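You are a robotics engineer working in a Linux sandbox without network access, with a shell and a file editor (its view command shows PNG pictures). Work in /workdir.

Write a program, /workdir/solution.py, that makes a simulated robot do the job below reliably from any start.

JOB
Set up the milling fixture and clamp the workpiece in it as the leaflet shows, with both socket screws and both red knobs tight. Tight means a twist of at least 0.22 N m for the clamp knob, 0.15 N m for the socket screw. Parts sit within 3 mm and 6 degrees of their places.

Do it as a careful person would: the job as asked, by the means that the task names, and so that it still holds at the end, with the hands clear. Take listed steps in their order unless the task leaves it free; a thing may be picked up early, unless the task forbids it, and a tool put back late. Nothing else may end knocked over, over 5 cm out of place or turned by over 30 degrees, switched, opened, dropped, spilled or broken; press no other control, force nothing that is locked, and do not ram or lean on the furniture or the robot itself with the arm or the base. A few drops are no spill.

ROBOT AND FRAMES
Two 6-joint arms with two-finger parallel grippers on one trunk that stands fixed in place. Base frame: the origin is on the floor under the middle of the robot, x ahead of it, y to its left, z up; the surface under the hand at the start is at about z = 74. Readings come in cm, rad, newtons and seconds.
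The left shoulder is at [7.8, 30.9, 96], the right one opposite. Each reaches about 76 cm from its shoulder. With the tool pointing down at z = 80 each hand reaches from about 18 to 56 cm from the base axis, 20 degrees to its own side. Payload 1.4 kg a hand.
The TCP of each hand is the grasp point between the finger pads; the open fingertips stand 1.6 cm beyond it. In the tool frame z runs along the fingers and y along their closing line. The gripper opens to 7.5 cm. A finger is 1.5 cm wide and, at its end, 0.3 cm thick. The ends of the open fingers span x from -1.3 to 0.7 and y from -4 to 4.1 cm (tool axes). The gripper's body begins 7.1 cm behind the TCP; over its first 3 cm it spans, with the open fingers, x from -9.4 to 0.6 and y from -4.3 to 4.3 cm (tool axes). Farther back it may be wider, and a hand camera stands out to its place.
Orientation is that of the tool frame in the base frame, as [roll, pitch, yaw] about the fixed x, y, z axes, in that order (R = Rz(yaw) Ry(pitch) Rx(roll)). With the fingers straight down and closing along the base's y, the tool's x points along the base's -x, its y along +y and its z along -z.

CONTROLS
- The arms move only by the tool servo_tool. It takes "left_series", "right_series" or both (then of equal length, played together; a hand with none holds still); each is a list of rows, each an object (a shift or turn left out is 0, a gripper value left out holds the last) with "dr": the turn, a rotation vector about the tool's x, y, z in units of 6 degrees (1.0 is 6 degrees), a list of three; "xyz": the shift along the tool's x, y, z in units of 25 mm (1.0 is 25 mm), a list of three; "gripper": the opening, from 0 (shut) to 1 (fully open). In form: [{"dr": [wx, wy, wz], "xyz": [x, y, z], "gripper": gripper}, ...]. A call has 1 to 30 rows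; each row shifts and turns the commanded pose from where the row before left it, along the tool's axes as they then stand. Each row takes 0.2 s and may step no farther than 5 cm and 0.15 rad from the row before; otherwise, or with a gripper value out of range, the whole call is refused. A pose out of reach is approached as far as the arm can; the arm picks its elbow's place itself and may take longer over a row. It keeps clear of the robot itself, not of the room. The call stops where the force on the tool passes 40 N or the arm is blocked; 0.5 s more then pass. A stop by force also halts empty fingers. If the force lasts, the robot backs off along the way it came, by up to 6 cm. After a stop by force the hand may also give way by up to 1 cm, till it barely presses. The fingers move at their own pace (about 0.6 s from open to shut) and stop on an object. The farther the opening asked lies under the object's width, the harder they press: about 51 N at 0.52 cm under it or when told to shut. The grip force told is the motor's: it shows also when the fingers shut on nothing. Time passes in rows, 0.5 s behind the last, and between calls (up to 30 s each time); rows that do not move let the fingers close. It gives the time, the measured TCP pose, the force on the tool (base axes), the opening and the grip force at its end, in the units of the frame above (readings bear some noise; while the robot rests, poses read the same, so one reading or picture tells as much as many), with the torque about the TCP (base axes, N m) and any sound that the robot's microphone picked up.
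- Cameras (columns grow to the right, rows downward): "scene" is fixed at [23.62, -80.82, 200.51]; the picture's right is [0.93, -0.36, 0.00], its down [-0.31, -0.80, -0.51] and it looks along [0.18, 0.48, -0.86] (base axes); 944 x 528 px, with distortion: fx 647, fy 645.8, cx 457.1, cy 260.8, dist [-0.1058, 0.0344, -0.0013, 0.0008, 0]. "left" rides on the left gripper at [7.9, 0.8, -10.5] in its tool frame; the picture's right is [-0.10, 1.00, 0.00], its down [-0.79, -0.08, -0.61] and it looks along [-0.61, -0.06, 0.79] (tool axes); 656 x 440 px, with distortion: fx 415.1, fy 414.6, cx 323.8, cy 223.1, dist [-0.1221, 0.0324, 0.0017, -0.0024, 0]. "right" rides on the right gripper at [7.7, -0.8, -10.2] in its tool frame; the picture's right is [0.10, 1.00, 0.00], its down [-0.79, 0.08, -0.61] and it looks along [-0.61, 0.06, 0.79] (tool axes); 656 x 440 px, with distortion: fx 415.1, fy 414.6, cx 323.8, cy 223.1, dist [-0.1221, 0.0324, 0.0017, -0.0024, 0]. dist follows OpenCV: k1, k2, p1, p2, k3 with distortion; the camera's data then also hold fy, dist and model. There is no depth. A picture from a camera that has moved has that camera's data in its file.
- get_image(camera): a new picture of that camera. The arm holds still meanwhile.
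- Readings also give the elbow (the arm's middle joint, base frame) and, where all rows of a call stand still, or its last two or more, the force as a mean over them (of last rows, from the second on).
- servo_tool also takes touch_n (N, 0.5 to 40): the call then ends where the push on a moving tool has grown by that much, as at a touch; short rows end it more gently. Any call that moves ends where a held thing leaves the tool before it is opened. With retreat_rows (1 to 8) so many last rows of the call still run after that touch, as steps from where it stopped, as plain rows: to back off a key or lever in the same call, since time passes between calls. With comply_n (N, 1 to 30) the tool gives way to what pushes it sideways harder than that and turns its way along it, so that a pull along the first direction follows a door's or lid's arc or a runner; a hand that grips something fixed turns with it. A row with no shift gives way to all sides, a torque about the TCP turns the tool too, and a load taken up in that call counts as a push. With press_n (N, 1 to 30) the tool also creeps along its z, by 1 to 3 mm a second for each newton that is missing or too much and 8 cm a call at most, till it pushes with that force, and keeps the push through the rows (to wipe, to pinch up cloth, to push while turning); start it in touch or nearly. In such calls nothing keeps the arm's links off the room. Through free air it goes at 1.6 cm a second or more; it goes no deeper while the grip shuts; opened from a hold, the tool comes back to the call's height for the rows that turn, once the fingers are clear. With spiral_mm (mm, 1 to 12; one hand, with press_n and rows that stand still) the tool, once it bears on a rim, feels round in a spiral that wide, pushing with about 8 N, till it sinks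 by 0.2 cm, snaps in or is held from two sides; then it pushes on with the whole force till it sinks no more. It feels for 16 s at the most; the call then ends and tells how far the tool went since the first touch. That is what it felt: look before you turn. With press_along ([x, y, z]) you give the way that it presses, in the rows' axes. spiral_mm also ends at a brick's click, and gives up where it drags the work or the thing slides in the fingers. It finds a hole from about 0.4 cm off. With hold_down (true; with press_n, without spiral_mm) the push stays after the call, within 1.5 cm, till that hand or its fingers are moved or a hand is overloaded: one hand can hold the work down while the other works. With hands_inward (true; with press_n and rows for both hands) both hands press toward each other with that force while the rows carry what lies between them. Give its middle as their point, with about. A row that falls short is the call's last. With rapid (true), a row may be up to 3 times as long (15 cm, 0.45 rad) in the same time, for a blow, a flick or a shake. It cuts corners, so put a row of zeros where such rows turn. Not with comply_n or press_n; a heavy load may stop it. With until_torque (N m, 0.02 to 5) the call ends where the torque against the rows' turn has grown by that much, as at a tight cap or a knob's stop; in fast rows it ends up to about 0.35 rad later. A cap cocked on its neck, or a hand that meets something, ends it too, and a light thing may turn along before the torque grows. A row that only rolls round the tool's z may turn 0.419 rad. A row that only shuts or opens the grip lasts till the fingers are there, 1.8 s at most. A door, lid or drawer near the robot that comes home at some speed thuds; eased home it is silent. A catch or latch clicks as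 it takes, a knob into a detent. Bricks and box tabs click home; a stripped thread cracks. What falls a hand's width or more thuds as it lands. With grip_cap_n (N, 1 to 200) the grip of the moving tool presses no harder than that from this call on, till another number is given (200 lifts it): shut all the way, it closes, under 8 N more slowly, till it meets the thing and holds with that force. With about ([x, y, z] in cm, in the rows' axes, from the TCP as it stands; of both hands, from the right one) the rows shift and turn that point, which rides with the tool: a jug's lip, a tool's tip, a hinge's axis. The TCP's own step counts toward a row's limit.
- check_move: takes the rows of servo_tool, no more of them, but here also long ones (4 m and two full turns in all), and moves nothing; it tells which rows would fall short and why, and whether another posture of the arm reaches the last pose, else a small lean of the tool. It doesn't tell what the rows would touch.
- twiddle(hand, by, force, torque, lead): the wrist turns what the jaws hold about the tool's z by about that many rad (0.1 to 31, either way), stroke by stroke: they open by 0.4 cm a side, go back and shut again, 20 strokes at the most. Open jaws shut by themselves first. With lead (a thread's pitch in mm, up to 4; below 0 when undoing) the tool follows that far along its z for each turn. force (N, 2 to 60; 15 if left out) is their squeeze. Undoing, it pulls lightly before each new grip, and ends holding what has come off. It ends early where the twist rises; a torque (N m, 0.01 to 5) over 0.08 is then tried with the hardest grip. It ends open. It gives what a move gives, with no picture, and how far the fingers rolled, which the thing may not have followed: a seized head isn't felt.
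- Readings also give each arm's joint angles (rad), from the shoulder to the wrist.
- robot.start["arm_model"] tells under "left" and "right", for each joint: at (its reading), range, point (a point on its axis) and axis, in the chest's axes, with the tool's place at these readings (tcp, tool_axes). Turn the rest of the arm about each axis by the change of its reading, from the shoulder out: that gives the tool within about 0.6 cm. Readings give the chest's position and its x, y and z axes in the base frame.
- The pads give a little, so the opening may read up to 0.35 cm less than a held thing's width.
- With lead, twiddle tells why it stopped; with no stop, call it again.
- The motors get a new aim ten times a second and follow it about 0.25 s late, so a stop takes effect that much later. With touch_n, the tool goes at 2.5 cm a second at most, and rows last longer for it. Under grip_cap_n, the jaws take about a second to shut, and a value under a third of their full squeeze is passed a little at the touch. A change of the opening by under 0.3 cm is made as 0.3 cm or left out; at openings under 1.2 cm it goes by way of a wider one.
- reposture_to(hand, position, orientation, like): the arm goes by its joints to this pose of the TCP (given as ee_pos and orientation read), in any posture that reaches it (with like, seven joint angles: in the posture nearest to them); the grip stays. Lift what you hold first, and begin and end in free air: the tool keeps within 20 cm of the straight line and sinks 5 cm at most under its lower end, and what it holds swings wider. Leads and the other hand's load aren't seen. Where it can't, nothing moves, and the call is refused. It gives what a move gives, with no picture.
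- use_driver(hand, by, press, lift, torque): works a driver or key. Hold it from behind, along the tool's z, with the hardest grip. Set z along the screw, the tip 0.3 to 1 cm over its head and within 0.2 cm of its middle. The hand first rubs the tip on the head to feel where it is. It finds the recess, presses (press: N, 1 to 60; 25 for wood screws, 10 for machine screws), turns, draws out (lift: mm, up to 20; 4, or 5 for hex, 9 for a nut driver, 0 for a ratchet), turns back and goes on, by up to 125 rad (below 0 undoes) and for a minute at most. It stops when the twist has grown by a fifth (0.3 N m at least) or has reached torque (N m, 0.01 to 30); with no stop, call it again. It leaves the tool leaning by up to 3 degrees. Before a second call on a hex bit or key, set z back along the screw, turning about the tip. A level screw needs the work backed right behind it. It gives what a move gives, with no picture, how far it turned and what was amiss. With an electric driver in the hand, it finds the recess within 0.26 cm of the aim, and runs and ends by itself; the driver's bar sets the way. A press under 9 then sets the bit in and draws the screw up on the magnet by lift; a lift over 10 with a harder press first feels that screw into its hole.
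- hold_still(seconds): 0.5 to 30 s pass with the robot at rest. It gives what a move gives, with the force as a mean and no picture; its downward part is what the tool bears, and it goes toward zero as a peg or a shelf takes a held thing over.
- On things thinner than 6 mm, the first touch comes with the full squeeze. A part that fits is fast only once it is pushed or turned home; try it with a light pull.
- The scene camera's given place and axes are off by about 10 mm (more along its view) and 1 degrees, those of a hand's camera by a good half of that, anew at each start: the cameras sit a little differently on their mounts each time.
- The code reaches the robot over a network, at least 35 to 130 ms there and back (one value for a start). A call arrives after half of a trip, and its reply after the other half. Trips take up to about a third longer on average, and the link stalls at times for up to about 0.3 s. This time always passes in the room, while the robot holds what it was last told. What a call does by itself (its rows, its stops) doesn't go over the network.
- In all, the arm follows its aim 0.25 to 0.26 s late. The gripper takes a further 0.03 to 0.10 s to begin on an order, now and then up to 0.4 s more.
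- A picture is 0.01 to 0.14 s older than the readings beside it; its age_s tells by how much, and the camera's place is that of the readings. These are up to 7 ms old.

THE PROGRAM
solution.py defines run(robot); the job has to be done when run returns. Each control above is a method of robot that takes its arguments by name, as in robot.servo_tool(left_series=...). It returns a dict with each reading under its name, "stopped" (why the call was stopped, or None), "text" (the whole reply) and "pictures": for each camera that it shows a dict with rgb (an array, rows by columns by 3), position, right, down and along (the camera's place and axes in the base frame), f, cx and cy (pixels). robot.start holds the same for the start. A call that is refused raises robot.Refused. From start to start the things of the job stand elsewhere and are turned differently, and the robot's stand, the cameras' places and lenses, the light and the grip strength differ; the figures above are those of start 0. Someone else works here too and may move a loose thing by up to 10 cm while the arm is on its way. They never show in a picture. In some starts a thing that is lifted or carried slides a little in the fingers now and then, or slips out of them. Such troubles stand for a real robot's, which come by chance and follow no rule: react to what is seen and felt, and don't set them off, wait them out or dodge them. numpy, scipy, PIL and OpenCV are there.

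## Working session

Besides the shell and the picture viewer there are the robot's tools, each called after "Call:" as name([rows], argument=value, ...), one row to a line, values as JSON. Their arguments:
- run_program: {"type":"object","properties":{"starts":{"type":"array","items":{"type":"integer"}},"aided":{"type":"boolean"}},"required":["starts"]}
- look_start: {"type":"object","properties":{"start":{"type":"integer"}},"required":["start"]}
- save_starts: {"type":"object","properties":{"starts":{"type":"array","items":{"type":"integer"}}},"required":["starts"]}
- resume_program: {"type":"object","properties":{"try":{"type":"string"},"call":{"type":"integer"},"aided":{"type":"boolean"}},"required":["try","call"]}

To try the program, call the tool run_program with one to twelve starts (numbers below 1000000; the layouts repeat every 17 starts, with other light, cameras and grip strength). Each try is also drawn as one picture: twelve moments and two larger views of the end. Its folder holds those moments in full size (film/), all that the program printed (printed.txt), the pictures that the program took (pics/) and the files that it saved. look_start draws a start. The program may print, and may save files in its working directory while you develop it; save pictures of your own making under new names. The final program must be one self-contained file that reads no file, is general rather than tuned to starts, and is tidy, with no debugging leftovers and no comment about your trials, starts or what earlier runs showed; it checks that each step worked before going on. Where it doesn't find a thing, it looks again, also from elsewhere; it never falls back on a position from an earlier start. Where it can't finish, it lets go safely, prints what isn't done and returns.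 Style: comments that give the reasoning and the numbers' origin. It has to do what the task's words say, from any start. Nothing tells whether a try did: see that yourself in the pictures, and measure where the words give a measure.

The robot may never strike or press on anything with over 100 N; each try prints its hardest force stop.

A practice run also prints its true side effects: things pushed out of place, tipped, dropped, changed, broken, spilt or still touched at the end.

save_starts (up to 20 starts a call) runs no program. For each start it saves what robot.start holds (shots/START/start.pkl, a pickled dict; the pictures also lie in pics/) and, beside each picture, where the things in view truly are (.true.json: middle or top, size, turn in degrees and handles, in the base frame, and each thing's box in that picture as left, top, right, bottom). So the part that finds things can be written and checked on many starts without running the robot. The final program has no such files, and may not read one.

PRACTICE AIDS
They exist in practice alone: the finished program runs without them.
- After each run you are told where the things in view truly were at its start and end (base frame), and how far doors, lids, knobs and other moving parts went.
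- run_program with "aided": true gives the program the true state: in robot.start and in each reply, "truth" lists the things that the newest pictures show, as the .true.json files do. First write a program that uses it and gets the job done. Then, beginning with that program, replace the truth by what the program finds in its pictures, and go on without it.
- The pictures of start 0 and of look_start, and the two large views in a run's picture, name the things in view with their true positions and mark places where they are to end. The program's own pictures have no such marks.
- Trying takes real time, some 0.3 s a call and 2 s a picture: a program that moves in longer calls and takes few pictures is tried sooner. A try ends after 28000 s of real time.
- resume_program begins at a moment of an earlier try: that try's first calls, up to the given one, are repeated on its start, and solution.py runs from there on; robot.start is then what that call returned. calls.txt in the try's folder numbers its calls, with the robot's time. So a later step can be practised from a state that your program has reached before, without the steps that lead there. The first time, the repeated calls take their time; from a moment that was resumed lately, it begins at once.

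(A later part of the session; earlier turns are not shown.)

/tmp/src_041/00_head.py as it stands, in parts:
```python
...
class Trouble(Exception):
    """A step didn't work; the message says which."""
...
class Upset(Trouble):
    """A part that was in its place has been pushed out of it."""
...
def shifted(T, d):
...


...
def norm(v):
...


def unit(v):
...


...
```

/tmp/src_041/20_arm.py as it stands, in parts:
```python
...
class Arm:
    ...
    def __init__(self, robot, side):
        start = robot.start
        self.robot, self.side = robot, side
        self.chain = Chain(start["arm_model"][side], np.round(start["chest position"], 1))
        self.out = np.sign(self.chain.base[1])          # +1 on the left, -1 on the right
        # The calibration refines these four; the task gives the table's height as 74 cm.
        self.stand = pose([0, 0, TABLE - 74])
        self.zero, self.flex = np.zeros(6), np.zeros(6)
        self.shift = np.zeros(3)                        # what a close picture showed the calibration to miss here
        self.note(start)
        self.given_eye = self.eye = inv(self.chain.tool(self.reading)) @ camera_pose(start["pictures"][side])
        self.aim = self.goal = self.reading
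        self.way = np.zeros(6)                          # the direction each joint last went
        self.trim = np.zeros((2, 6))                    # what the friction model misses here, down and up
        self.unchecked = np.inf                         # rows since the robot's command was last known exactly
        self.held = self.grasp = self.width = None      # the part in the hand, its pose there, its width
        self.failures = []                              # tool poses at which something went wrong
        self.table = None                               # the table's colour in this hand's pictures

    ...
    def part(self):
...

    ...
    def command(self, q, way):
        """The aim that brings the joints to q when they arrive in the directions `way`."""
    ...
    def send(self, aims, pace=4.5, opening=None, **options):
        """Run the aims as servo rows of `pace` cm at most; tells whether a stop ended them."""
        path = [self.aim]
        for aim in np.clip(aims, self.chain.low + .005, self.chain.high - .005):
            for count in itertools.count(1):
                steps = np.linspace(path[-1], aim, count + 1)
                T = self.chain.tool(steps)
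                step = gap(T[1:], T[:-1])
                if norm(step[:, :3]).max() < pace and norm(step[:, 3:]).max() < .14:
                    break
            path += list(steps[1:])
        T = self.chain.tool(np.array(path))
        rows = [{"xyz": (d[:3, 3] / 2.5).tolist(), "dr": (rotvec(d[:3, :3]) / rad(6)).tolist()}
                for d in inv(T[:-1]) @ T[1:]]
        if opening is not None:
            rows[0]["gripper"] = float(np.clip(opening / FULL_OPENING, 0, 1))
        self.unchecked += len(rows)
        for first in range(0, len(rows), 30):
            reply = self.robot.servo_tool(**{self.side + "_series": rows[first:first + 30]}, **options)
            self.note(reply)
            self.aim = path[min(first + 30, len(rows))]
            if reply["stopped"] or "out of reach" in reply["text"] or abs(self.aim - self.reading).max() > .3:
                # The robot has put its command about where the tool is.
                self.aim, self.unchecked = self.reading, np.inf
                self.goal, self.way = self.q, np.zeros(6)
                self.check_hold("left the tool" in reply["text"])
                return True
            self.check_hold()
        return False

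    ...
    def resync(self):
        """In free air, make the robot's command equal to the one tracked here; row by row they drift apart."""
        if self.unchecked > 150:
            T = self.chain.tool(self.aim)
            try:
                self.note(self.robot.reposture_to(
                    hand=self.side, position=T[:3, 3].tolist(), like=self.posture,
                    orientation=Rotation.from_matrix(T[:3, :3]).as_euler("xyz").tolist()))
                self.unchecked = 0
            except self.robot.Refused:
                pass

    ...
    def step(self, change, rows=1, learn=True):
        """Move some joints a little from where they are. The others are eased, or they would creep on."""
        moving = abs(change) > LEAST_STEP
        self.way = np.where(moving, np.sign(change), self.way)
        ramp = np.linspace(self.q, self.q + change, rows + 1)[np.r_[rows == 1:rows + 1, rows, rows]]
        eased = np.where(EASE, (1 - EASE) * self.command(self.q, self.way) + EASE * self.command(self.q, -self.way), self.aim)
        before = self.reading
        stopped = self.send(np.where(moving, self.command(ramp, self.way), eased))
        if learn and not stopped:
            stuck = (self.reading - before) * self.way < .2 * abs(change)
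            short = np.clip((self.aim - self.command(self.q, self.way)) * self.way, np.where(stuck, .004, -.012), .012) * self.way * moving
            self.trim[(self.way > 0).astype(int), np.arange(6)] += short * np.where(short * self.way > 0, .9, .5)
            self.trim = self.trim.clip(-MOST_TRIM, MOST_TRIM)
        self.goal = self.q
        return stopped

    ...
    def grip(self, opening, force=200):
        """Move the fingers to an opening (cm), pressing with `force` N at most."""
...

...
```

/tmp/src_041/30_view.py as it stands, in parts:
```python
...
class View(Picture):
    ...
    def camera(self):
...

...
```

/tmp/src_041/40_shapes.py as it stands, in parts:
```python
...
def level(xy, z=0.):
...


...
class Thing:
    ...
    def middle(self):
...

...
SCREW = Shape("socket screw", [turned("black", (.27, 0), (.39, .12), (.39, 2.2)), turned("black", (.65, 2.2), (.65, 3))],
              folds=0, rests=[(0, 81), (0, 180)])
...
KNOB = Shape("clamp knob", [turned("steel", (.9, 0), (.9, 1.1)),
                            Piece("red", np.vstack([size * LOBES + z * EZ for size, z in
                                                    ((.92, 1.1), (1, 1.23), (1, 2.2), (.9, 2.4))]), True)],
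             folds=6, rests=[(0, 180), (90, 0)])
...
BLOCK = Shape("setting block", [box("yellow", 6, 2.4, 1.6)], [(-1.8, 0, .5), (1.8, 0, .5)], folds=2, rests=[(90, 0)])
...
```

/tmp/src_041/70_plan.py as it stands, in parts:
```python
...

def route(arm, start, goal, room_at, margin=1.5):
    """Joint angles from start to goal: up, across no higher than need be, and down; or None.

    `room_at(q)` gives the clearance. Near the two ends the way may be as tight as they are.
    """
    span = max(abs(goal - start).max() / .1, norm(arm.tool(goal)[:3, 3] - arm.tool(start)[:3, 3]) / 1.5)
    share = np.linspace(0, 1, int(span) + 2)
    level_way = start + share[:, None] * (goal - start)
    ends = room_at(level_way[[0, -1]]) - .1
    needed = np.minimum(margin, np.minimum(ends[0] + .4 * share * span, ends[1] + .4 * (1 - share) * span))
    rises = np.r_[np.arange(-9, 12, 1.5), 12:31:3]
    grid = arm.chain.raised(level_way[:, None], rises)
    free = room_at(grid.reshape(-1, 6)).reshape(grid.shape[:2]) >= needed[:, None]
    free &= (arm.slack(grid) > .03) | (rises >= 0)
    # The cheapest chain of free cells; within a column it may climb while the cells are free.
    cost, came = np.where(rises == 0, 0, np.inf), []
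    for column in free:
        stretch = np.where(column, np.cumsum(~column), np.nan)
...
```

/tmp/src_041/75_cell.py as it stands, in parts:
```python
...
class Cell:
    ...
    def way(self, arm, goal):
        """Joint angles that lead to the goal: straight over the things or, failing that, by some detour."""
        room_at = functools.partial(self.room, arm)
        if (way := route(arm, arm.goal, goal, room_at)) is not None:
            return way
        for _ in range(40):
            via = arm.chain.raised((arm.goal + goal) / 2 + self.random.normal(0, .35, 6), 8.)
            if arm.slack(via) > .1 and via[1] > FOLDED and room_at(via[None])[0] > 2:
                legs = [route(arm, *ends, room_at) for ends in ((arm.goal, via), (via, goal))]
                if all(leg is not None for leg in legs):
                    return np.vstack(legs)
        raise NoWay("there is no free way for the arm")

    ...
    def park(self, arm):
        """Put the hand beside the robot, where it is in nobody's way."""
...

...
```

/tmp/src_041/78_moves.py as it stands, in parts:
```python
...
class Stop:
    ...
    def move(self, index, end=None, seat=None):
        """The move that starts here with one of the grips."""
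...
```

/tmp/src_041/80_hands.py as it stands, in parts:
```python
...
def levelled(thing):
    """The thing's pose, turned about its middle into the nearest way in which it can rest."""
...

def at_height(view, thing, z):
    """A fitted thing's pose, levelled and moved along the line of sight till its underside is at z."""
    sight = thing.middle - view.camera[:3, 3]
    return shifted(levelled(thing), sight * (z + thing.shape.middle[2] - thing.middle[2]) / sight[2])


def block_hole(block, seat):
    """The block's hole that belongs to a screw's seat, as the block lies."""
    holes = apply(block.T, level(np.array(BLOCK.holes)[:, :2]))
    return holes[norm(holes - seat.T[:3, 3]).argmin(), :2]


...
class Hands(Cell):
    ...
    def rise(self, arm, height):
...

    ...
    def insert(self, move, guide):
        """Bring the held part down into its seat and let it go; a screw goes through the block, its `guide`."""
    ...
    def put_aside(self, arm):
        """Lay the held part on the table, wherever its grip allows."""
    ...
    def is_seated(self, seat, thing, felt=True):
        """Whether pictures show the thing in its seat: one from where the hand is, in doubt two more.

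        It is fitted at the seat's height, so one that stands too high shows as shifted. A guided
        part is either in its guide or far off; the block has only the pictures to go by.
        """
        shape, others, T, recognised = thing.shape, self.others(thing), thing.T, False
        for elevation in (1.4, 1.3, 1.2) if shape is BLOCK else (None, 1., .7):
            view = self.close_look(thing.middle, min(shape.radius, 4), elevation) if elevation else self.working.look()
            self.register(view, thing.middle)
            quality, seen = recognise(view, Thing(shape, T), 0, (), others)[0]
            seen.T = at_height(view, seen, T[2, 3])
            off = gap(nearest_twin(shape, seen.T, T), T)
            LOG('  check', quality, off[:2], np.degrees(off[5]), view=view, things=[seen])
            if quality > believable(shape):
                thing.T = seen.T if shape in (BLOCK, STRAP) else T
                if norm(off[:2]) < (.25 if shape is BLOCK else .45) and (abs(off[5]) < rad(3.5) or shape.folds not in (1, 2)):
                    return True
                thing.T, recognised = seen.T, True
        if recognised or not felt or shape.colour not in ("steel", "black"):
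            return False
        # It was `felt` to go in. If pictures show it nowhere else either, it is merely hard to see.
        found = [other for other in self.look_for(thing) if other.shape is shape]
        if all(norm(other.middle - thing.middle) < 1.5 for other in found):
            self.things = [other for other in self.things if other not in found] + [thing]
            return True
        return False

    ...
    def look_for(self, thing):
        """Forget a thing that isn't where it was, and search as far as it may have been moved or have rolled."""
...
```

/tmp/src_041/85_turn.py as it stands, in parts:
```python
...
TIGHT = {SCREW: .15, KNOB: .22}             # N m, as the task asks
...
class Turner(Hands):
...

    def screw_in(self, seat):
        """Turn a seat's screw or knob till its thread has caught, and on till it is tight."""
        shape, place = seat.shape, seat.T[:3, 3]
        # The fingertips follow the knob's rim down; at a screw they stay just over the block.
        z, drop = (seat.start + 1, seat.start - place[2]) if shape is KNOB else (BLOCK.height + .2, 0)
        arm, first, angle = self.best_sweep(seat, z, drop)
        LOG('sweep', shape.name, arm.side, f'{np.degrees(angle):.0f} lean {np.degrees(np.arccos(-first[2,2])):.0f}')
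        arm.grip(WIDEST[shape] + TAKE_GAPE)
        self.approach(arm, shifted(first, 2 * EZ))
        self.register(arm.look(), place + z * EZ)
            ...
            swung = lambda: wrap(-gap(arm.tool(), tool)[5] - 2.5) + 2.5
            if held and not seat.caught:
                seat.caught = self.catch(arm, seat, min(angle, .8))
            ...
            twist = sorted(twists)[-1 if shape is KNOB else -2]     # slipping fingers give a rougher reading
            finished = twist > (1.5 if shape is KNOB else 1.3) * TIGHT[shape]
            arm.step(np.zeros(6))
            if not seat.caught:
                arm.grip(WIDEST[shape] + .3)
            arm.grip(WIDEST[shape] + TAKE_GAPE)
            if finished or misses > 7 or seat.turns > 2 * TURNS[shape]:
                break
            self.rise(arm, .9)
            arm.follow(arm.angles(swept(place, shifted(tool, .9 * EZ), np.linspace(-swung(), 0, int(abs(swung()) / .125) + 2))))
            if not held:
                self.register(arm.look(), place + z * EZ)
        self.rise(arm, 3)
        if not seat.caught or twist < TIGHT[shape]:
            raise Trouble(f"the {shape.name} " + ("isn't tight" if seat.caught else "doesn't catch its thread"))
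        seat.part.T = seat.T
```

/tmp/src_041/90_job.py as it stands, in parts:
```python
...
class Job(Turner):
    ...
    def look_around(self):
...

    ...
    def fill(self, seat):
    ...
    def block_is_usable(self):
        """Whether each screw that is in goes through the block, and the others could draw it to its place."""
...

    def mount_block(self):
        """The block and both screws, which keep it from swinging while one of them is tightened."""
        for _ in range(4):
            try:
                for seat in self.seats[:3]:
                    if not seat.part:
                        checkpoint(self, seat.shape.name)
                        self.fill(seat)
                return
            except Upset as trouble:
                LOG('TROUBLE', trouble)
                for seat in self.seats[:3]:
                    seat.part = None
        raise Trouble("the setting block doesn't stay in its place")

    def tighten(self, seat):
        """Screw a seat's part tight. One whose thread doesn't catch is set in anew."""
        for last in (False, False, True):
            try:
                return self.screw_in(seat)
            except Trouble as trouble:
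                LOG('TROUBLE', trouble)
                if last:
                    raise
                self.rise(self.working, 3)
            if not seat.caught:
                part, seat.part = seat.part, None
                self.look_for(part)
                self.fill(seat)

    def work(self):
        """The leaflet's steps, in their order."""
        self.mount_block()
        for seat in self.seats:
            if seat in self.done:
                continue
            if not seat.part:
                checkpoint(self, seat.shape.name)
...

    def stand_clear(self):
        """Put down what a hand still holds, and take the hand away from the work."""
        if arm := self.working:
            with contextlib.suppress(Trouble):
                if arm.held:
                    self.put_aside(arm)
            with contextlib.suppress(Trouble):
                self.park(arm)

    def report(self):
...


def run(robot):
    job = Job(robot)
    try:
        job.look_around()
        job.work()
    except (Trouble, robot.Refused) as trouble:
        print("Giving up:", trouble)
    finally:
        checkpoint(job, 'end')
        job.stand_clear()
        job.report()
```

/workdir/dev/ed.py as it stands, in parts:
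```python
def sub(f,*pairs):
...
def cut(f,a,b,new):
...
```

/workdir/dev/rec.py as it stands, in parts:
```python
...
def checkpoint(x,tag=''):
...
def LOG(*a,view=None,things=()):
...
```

```bash
cd /workdir; sed -n 1,133p dev/src/72_grips.py; grep -n "STUD\b\|STUDS" dev/src/40_shapes.py; python3 dev/rows.py 041_start61 994 | cut -c1-120 | head -34
```

```text
# --------------------------------------------------------------------------- ways to hold a part

class Grips:
    """Ways to pinch a shape across one width: tool poses in the shape's frame, and their costs.

    The pads close along the y axis of `frame` and touch the shape within the ranges `x` and
    `z` there. The wider the touch is spread, the better the grip resists twisting.
    """

    def __init__(self, shape, width, x, z, frame=np.eye(4), extra=0):
        self.shape, self.width = shape, width
        touch = corners(np.linspace(*x, int((x[1] - x[0]) / .2) + 1), [0], np.linspace(*z, 13))
        anchors = corners(np.linspace(*x, int((x[1] - x[0]) / 1.6) // 2 * 2 + 3)[1:-1], [0], [max(np.mean(z), z[1] - .8)])
        self.top = z[1]
        steepest = 180 if len(shape.rests) > 1 and shape.folds in (0, 6) else 66
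        R = turn(1, rad(np.arange(-steepest, min(steepest + 1, 180), 6.))) @ DOWN
        if shape.folds == 1 or width == shape.height:       # no twin has the camera on the other side
            R = np.concatenate([R, turn(2, np.pi) @ R])
        # The anchor lies on the finger's last 1.3 cm.
        spots = corners((-.5, -.25, 0, .25, .5) if x[1] - x[0] < 1 else (-.4, 0, .4), [0], (1.45, 1.3, 1.1, .9, .6, .3))
        poses = (pose(anchors[:, None, None], R[:, None]) @ pose(-spots)).reshape(-1, 4, 4)
        on = apply(inv(poses), touch)
        inside = np.min([1.6 - on[..., 2], on[..., 2] + 1, FINGER_EDGE - on[..., 0], (on[..., 0] - on[..., 2] + 2.3) * .7], 0)
        weight = np.clip(inside / .3, 0, 1) + 1e-6
        middle = weight @ touch / weight.sum(1)[:, None]
        spread = np.sqrt((weight * norm(touch - middle[:, None]) ** 2).sum(1) / weight.sum(1))
        hanging = abs(middle[:, 0])
        cost = extra + (.5 + (.03 + shape.grams / 1500) * hanging) / (spread + .05) + 1 - np.minimum(weight.sum(1) / 12, 1)
        good = (spread > .09) & (weight.sum(1) > 3)
        self.poses, self.costs = frame @ poses[good], cost[good]


ACROSS = turn(2, np.pi / 2)
ALL_GRIPS = [*(Grips(shape, 1.6, (0, 0), (1.2, 2.4)) for shape in (BUTTON, PIN, BALL)),
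             Grips(POST, 1.6, (0, 0), (1.2, 4.2)), Grips(PIN, 1, (0, 0), (2.4, 3.4), extra=2),
             Grips(SCREW, 1.3, (0, 0), (2.2, 3)), Grips(WASHER, 2.2, (0, 0), (0, .8)),
             Grips(KNOB, 3.2, (-.8, .8), (1.2, 2.2)), Grips(STRAP, 2.4, (-4.1, 3.1), (0, 1.2)),
             Grips(BLOCK, 2.4, (-3, 3), (0, 1.6)), Grips(BLOCK, 6, (-1.2, 1.2), (0, 1.6), pose(R=ACROSS)),
             Grips(WORKPIECE, 5.6, (-5.6, 5.6), (0, 1.8)),
             # What lies across the arm's way can be taken by its two ends.
             *(Grips(shape, shape.height, (-.2, .2), (-.25, .25), pose(shape.middle, shape.rests[1].T @ ACROSS), extra=1)
               for shape in (SCREW, BUTTON, PIN, POST, BALL))]
GRIPS = {shape: [grips for grips in ALL_GRIPS if grips.shape is shape] for shape in PARTS}


def twins(shape, T):
    """The poses that look like T. For a round thing that lies, the two with its y axis level."""
    if shape.folds or abs(T[2, 2]) > .9:
        count = shape.folds or 24
        return T @ pose(R=turn(2, np.arange(count) * 2 * np.pi / count))
    return T @ pose(R=turn(2, np.arctan2(T[2, 1], T[2, 0]) + np.array([0, np.pi])))


def cramp(arm, tools, balls, things):
    """The cost of too little room. The fingertips may come close to what lies flat under them."""
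    X, radii = arm_balls(arm, arm.angles(tools), balls)
    tips = np.r_[balls[:, 2] > .9, np.zeros(len(radii) - len(balls), bool)]
    body = clearance(X[:, ~tips], radii[~tips], things, TABLE, 1.)
    under = clearance(X[:, tips], radii[tips], things, TABLE, .4)
    beside = clearance(X[:, tips] + .3 * EZ, radii[tips], things, TABLE, .7)
    room = np.minimum(body + .15, beside + .3)
    return np.where((np.minimum(body, under) > .04) & (beside > .12), 1.5 * (1 / np.maximum(room, .1) - 1) + .05 / np.maximum(under, .04), np.inf)


def stances(arm, grips, T, gape, things, rises):
    """For each grip, the least cost of holding the part at T, and the twin of T that has it.

    The hand must have room there and `rises` over it, with the fingers up to `gape` wider
    than the part. The cost is infinite where it hasn't, and grows near limits and obstacles.
    Without `things` only the table counts, which is much quicker.
    """
    copies = twins(grips.shape, T)
    tools = copies[:, None] @ grips.poses
    balls = hand_balls(min(grips.width + gape, FULL_OPENING), grips.width)
    upward = tools[:1 if abs(T[2, 2]) > .999 else None, :, 2]
    low = (upward[..., :3] @ balls[:, :3].T - balls[:, 3]).min(-1) + upward[..., 3] - TABLE
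    cost = np.full(tools.shape[:2], np.inf)
    twin, grip = np.nonzero((abs(tools[..., 2, 1]) < .46) & (low > .04))
    slack = np.min([arm.slack(arm.angles(shifted(tools[twin, grip], rise * EZ))) for rise in rises], 0)
    cost[twin, grip] = np.where(slack > .04, .12 / np.maximum(slack, .04), np.inf)
    for failed in arm.failures:
        cost += 1.5 * (norm((tools - failed)[..., :3, :].reshape(*cost.shape, 12) * np.tile([1, 1, 1, .1], 3)) < .45)
    # From less than 28 degrees above, the camera tells distances poorly.
    cost += (np.maximum(.47 - tools[..., 2, :3] @ unit(arm.eye[:3, 3] - 1.3 * EZ), 0) / .2) ** 2
    if things is None:
        cost += .05 / np.clip(low, .04, .4)
        return cost.min(0), copies[cost.argmin(0)]
    # Clearance takes the longest to work out: each grip's twins are tried best first, till one has room.
    best, chosen, every = np.full(cost.shape[1], np.inf), np.zeros(cost.shape[1], int), np.arange(cost.shape[1])
    for twin in cost.argsort(0):
        grip = np.nonzero(cost[twin, every] < best - .5)[0]
        if len(grip):
            twin = twin[grip]
            total = cost[twin, grip] + np.max([cramp(arm, shifted(tools[twin, grip], rise * EZ), balls, things)
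                                               for rise in rises], 0)
            better = total < best[grip]
            best[grip[better]], chosen[grip[better]] = total[better], twin[better]
    return best, copies[chosen]


class Seat(Thing):
    """A part's place. Coming down, the part meets its guide at the height `entry` and is let go
    at `release`. A threaded one then rests at `start`, and is screwed down from there."""

    def __init__(self, shape, place, z, entry, start=None, release=None, yaw=0):
        super().__init__(shape, pose(level(place, z), turn(2, rad(yaw))))
        self.entry, self.start = entry, start or z
        self.release = release or self.start
        # What is set down is pressed a little; what falls the last bit may be held that much too low.
        self.aim, self.lowest = (release, release - .4) if release else (self.start - .35, self.start)
        self.part, self.caught, self.turns = None, False, 0.

    def at(self, z):
        return shifted(self.T, EZ * (z - self.T[2, 3]))


def leaflet_steps():
    """The places, in the leaflet's order.

    The collars stand 1.2 cm high and carry the workpiece (1.8 cm), on which the straps
    (1.2 cm) and then the washers (0.8 cm) lie.
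    """
    pegs = lambda shape, holes: [Seat(shape, hole, -1.2, 0) for hole in holes]
    return [[Seat(BLOCK, TAPPED_HOLES.mean(0), 0, 0, yaw=90)],
            [Seat(SCREW, hole, -.6, 1.6, start=-.1, release=.3) for hole in TAPPED_HOLES],
            pegs(PIN, PIN_HOLES) + pegs(BUTTON, BUTTON_HOLES),
            pegs(BALL, BALL_HOLES) + pegs(POST, POST_HOLES),
            [Seat(WORKPIECE, (0, 0), 1.2, 2.7, yaw=90)],
            [Seat(STRAP, stud, 3, STUD_TOP, yaw=-90 * np.sign(stud[1])) for stud in STUDS],
            [Seat(WASHER, stud, 4.2, STUD_TOP, release=4.7) for stud in STUDS],
            [Seat(KNOB, stud, 5, STUD_TOP, start=5.72) for stud in STUDS]]


9:STUDS = np.array([[0, 7.8], [0, -7.8]])
231:STUD = Shape("stud", [turned("steel", (.39, 0), (.39, STUD_TOP - .18), (.29, STUD_TOP))])
993 read [-922 1114  600  819  375  504] aim [-910 1072  596  850  396  488] 
  aim [-911 1072  596  859  396  492]
  aim [-880 1058  562  917  367  444]
  aim [-880 1099  562  917  367  444]
  aim [-880 1140  562  917  367  444]
  aim [-849 1141  552  936  338  396]
  aim [-849 1100  552  936  338  396]
  aim [-849 1060  552  936  338  396]
  aim [-819 1052  511  994  309  348]
  aim [-819 1093  511  994  309  348]
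  aim [-819 1133  511  994  309  348]
  aim [-772 1138  501 1015  265  277]
  aim [-726 1142  491 1036  222  205]
  aim [-726 1142  530  991  222  205]
  aim [-695 1155  562  955  193  157]
  aim [-695 1155  523 1001  193  157]
  aim [-626 1161  509 1032  128   50]
  aim [-557 1167  495 1063   62  -58]
  aim [-487 1173  480 1095   -3 -165]
  aim [-418 1179  466 1126  -68 -272]
  aim [-418 1179  504 1081  -68 -272]
  aim [-387 1185  510 1078  -97 -320]
  aim [-387 1185  472 1124  -97 -320]
  aim [-295 1193  455 1163 -184 -463]
  aim [-202 1201  438 1202 -271 -607]
  aim [-110 1209  421 1242 -359 -750]
  aim [ -28 1217  412 1270 -436 -877]
  aim [   54  1226   404  1298  -513 -1005]
  aim [  137  1234   395  1325  -591 -1132]
  aim [  137  1234   395  1325  -591 -1132]
994 read [-749 1123  518  962 -363   91] aim [-749 1123  518  962 -363   91] 0009, 1.0, -0.0001], [0.0, 0.0001, 1.0]]
stops so far: 3, the hardest at 40 N
stopped in row 19 (left hand): the arm was blocked (hand on something outside); the commanded pose is now the measured o
```

```bash
cd /workdir; cat > /tmp/p.py <<'EOF'
import sys; sys.path.insert(0,'dev')
from ed import *
cut('80_hands.py','def at_height','def block_hole','''def at_height(view, thing, z):
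    """A fitted thing's pose, levelled and moved along the line of sight till its underside is at z.

    Under 20 degrees, the line of sight is too flat to go by.
    """
    sight, up = unit(thing.middle - view.camera[:3, 3]), z + thing.shape.middle[2] - thing.middle[2]
    return shifted(levelled(thing), level(sight[:2] * up * sight[2] / max(sight[2] ** 2, .12), up))


''')
sub('80_hands.py','for elevation in (1.4, 1.3, 1.2) if shape is BLOCK else (None, 1., .7):',
 'for elevation in (1.4, 1.3, 1.2) if shape is BLOCK else (None, 1., .7) if felt else (1., .7):',
 '''        part is either in its guide or far off; the block has only the pictures to go by.
''','''        part is either in its guide or far off; the block has only the pictures to go by. What
        wasn't `felt` to go in is seen aslant only: from above, an empty hole looks much like it.
''',"        # It was `felt` to go in. If pictures show it nowhere else either, it is merely hard to see.",
"        # If pictures show it nowhere else either, it is merely hard to see.")
sub('90_job.py','''            self.rise(arm, 3)
            if move.seat and norm(''','''            self.rise(arm, 3)
            arm.grip(move.width + move.gape)
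            if move.seat and norm(''')
cut('90_job.py','    def mount_block','    def work','''    def mount_block(self):
        """The block and both screws, which keep it from swinging while one of them is tightened."""
        for _ in range(4):
            try:
                for seat in self.seats[:3]:
                    if not seat.part:
                        checkpoint(self, seat.shape.name)
                        self.fill(seat)
                break
            except Upset as trouble:
                LOG('TROUBLE', trouble)
                for seat in self.seats[:3]:
                    seat.part = None
        else:
            raise Trouble("the setting block doesn't stay in its place")
        if not self.seats[2].caught:
            checkpoint(self, 'catch')
            self.tighten(self.seats[2], home=False)

    def tighten(self, seat, home=True):
        """Screw a seat's part in, a little or `home`. One whose thread doesn't catch is set in anew."""
        for last in (False, False, False, True):
            try:
                return self.screw_in(seat, home)
            except Trouble as trouble:
                LOG('TROUBLE', trouble)
                if last:
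                    raise
                self.rise(self.working, 3)
            if not seat.caught:
                part, seat.part = seat.part, None
                if seat.shape is SCREW and not self.block_is_usable():
                    raise Upset("the setting block doesn't stay in its place")
                self.look_for(part)
                self.fill(seat)

''')
sub('85_turn.py','''    def screw_in(self, seat):
        """Turn a seat's screw or knob till its thread has caught, and on till it is tight."""''',
'''    def screw_in(self, seat, home):
        """Turn a seat's screw or knob till its thread has caught and, if it is to go `home`, on till it is tight."""''',
'''            finished = twist > (1.5 if shape is KNOB else 1.3) * TIGHT[shape]
''','''            finished = twist > (1.5 if shape is KNOB else 1.3) * TIGHT[shape] if home else seat.caught
''','''        if not seat.caught or twist < TIGHT[shape]:
            raise Trouble(f"the {shape.name} " + ("isn't tight" if seat.caught else "doesn't catch its thread"))
        seat.part.T = seat.T
''','''        if not seat.caught:
            raise Trouble(f"the {shape.name} doesn't catch its thread")
        if home:
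            if twist < TIGHT[shape]:
                raise Trouble(f"the {shape.name} isn't tight")
            seat.part.T = seat.T
''')
sub('20_arm.py','if self.unchecked > 150:','if self.unchecked > 60:',
'''        self.trim = np.zeros((2, 6))  ''','''        self.elbow_rests = False                        # whether the last small step has left it eased
        self.trim = np.zeros((2, 6))  ''',
'''        path = [self.aim]
        for aim in np.clip''','''        path, self.elbow_rests = [self.aim], False
        for aim in np.clip''',
'''        before = self.reading
        stopped = self.send(np.where(moving, self.command(ramp, self.way), eased))
''','''        if self.elbow_rests and moving.any():       # eased anew at each step, a stretched one would walk away
            eased[2] = self.aim[2]
        before = self.reading
        stopped = self.send(np.where(moving, self.command(ramp, self.way), eased))
        self.elbow_rests = not (moving[2] or stopped)
''')
sub('70_plan.py','def route(arm, start, goal, room_at, margin=1.5):','def route(arm, start, goal, room_at, margin):',
'''    needed = np.minimum(margin, np.minimum(ends[0] + .4 * share * span, ends[1] + .4 * (1 - share) * span))''',
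'''    widening = .27 * margin * span
    needed = np.minimum(margin, np.minimum(ends[0] + widening * share, ends[1] + widening * (1 - share)))''')
sub('75_cell.py','''        if (way := route(arm, arm.goal, goal, room_at)) is not None:
            return way
''','''        for margin in (2.7, 1.5):       # on its way, a stretched arm sags by up to 2 cm
            if (way := route(arm, arm.goal, goal, room_at, margin)) is not None:
                return way
''','legs = [route(arm, *ends, room_at) for','legs = [route(arm, *ends, room_at, 1.5) for')
cut('90_job.py','def run(robot)',None,'''def run(robot):
    job = Job(robot)
    try:
        job.look_around()
        job.work()
    except Exception as trouble:        # whatever it is, the hands have to let go and get clear
        LOG(traceback.format_exc()[-900:])
        print("Giving up:", trouble)
    checkpoint(job, 'end')
    job.stand_clear()
    job.report()
''')
sub('90_job.py','''            with contextlib.suppress(Trouble):
                if arm.held:
                    self.put_aside(arm)
            with contextlib.suppress(Trouble):
                self.park(arm)''','''            with contextlib.suppress(Trouble, self.robot.Refused):
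                if arm.held:
                    self.put_aside(arm)
            with contextlib.suppress(Trouble, self.robot.Refused):
                self.park(arm)''')
EOF
python3 /tmp/p.py && dev/build.sh dev/rec.py dev/e13.py && echo ok; grep -n "def level\b" -A6 dev/src/*.py; cat dev/data.py
```

```text
ok
dev/src/40_shapes.py:24:def level(xy, z=0.):
dev/src/40_shapes.py-25-    xy = np.asarray(xy, float)
dev/src/40_shapes.py-26-    return np.concatenate([xy, np.full(xy.shape[:-1] + (1,), z)], -1)
dev/src/40_shapes.py-27-
dev/src/40_shapes.py-28-
dev/src/40_shapes.py-29-def circle(count):
dev/src/40_shapes.py-30-    angle = np.arange(count) * 2 * np.pi / count
from replay import *
import json
from sol import *
import sol
np.set_printoptions(precision=2, suppress=True, linewidth=200)
def shot(f):
    j=json.load(open(f[:-4]+'.json')); j['rgb']=cv2.imread(f)[:,:,::-1].copy(); return j
def load(d):
    r=Replay(d); c=Cell(r); V,truth=pickle.load(open(d+'/views.pkl','rb')); views=[]
    for v in V:
        arm=c.arms[v['side']=='left']; w=View(arm,shot(v['file'])); w.links,w.opening=v['links'],v['opening']; w.file=v['file']; views.append(w)
    return c,views,truth
def grid(ims,n):
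    ims=list(ims)
    while len(ims)%n: ims.append(ims[0]*0)
    return np.vstack([np.hstack(ims[i:i+n]) for i in range(0,len(ims),n)])
def save(f,im): cv2.imwrite(f,np.clip(im,0,255).astype(np.uint8)[:,:,::-1])
def calibrated(d):
    """cell with a calibration like the program's (cached), views"""
    c,views,truth=load(d); f=d+'/cal.pkl'
    if os.path.exists(f):
        c.calibration.sights,c.calibration.tips,c.calibration.values=pickle.load(open(f,'rb')); c.calibration.misses(c.calibration.values)
    else:
        for arm in c.arms:
            own=[v for v in views if v.arm is arm]
            if len(own)<8: continue
            c.calibration.tips[arm.side]=fingertip_pixels(own[:13])
            for v in own[:26]:
                if len(c.calibration.sights[arm.side])<13: c.learn_from(v)
            c.calibration.solve()
        pickle.dump((c.calibration.sights,c.calibration.tips,c.calibration.values),open(f,'wb'))
    return c,views
def crop(v,p,half,n=240):
    """upright virtual close-up of point p, +-half cm"""
    C=v.camera; z=unit(p-C[:3,3]); x=np.cross(z,EZ); x=unit(x) if norm(x)>.05 else EY; y=np.cross(z,x)
    g=np.linspace(-half,half,n); X=p+g[None,:,None]*x+g[:,None,None]*y
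    U=v.project(X.reshape(-1,3)).reshape(n,n,2).astype(np.float32)
    return cv2.remap(v.rgb,U,None,cv2.INTER_CUBIC)
SH={'rest button':BUTTON,'heel post':POST,'shoulder pin':PIN,'tooling ball':BALL,'socket screw':SCREW,'thick washer':WASHER,'clamp knob':KNOB,'setting block':BLOCK,'aluminum workpiece':WORKPIECE,'strap clamp':STRAP,'plug block':PLUG_BLOCK,'key block':KEY_BLOCK,'yellow hex key':KEY}
def true_things(s):
    from truth import truth
    out=[]
    for t in truth(s):
        if t['name'] not in SH: continue
        sh=SH[t['name']]; R=turn(2,rad(t['yaw']+180*(sh is STRAP)))@turn(1,rad(t['tilt']))
        out.append(Thing(sh,pose(t['c']-R@sh.middle,R)))
    return out
def overlay(v,camera,things,p,half,n=240,gamma=.7,others=()):
    z=unit(p-camera[:3,3]); x=np.cross(z,EZ); x=unit(x) if norm(x)>.05 else EY; y=np.cross(z,x)
    g=np.linspace(-half,half,n); X=p+g[None,:,None]*x+g[:,None,None]*y
    U=v.pixels(apply(inv(camera),X.reshape(-1,3))).reshape(n,n,2).astype(np.float32)
    im=(255*(cv2.remap(v.rgb,U,None,cv2.INTER_CUBIC)/255.)**gamma).astype(np.uint8)
    for t in things:
        X=shown_edges(v,t,others)[0]-camera[:3,3]; X=X/(X@z)[:,None]*norm(p-camera[:3,3])
        for a,b in np.c_[X@x,X@y]: 
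            i,j=int(round((b/half+1)*(n-1)/2)),int(round((a/half+1)*(n-1)/2))
            if 0<=i<n-1 and 0<=j<n-1: im[i:i+2,j:j+2]=(255,0,255)
    return im
def ck(run,n):
    return loads(open(f'/workdir/runs/{run}/ck_{n}.pkl','rb').read())
def vw(run,k):
    return loads(open(f'/workdir/runs/{run}/v_{k}.pkl','rb').read())
def drawn(view,things,extra=None,txt='',size=(260,220)):
    im=cv2.resize(view.rgb,None,fx=2,fy=2,interpolation=cv2.INTER_CUBIC); im=(255*(im/255.)**.7).astype(np.uint8)
    for t in things:
        for u,v in shown_edges(view,t)[1]*2+.5: im[max(int(v),0):int(v)+2,max(int(u),0):int(u)+2]=(255,0,255)
    if extra is not None:
        for u,v in view.project(extra[view.shows(extra)])*2+.5: im[max(int(v),0):int(v)+2,max(int(u),0):int(u)+2]=(0,255,0)
    u,v=(view.project([things[0].middle])[0]*2).astype(int); a,b=size
    u,v=np.clip(u,a,im.shape[1]-a),np.clip(v,b,im.shape[0]-b)
    im=np.ascontiguousarray(im[v-b:v+b,u-a:u+a]); cv2.putText(im,txt,(5,20),0,.6,(255,255,0),2); return im
```

```bash
cd /workdir; cat > /tmp/p.py <<'EOF'
import sys; sys.path.insert(0,'dev')
from ed import *
cut('90_job.py','    def mount_block','    def tighten','''    def mount_block(self):
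        """The block and both screws. The second one's thread is started: it keeps the block from swinging with the first."""
        for _ in range(4):
            try:
                for seat in self.seats[:3]:
                    if not seat.part:
                        checkpoint(self, seat.shape.name)
                        self.fill(seat)
                if not seat.caught:
                    checkpoint(self, 'catch')
                    self.tighten(seat, home=False)
                return
            except Upset as trouble:
                LOG('TROUBLE', trouble)
                for seat in self.seats[:3]:
                    seat.part = None
        raise Trouble("the setting block doesn't stay in its place")

''')
EOF
python3 /tmp/p.py && dev/build.sh dev/rec.py dev/e13.py && echo ok; python3 -m pyflakes dev/sol.py 2>&1 | head; free -m
```

```text
ok
python3.13: No module named pyflakes
               total        used        free      shared  buff/cache   available
Mem:            3984         368        3342          13         536        3616
Swap:              0           0           0
```

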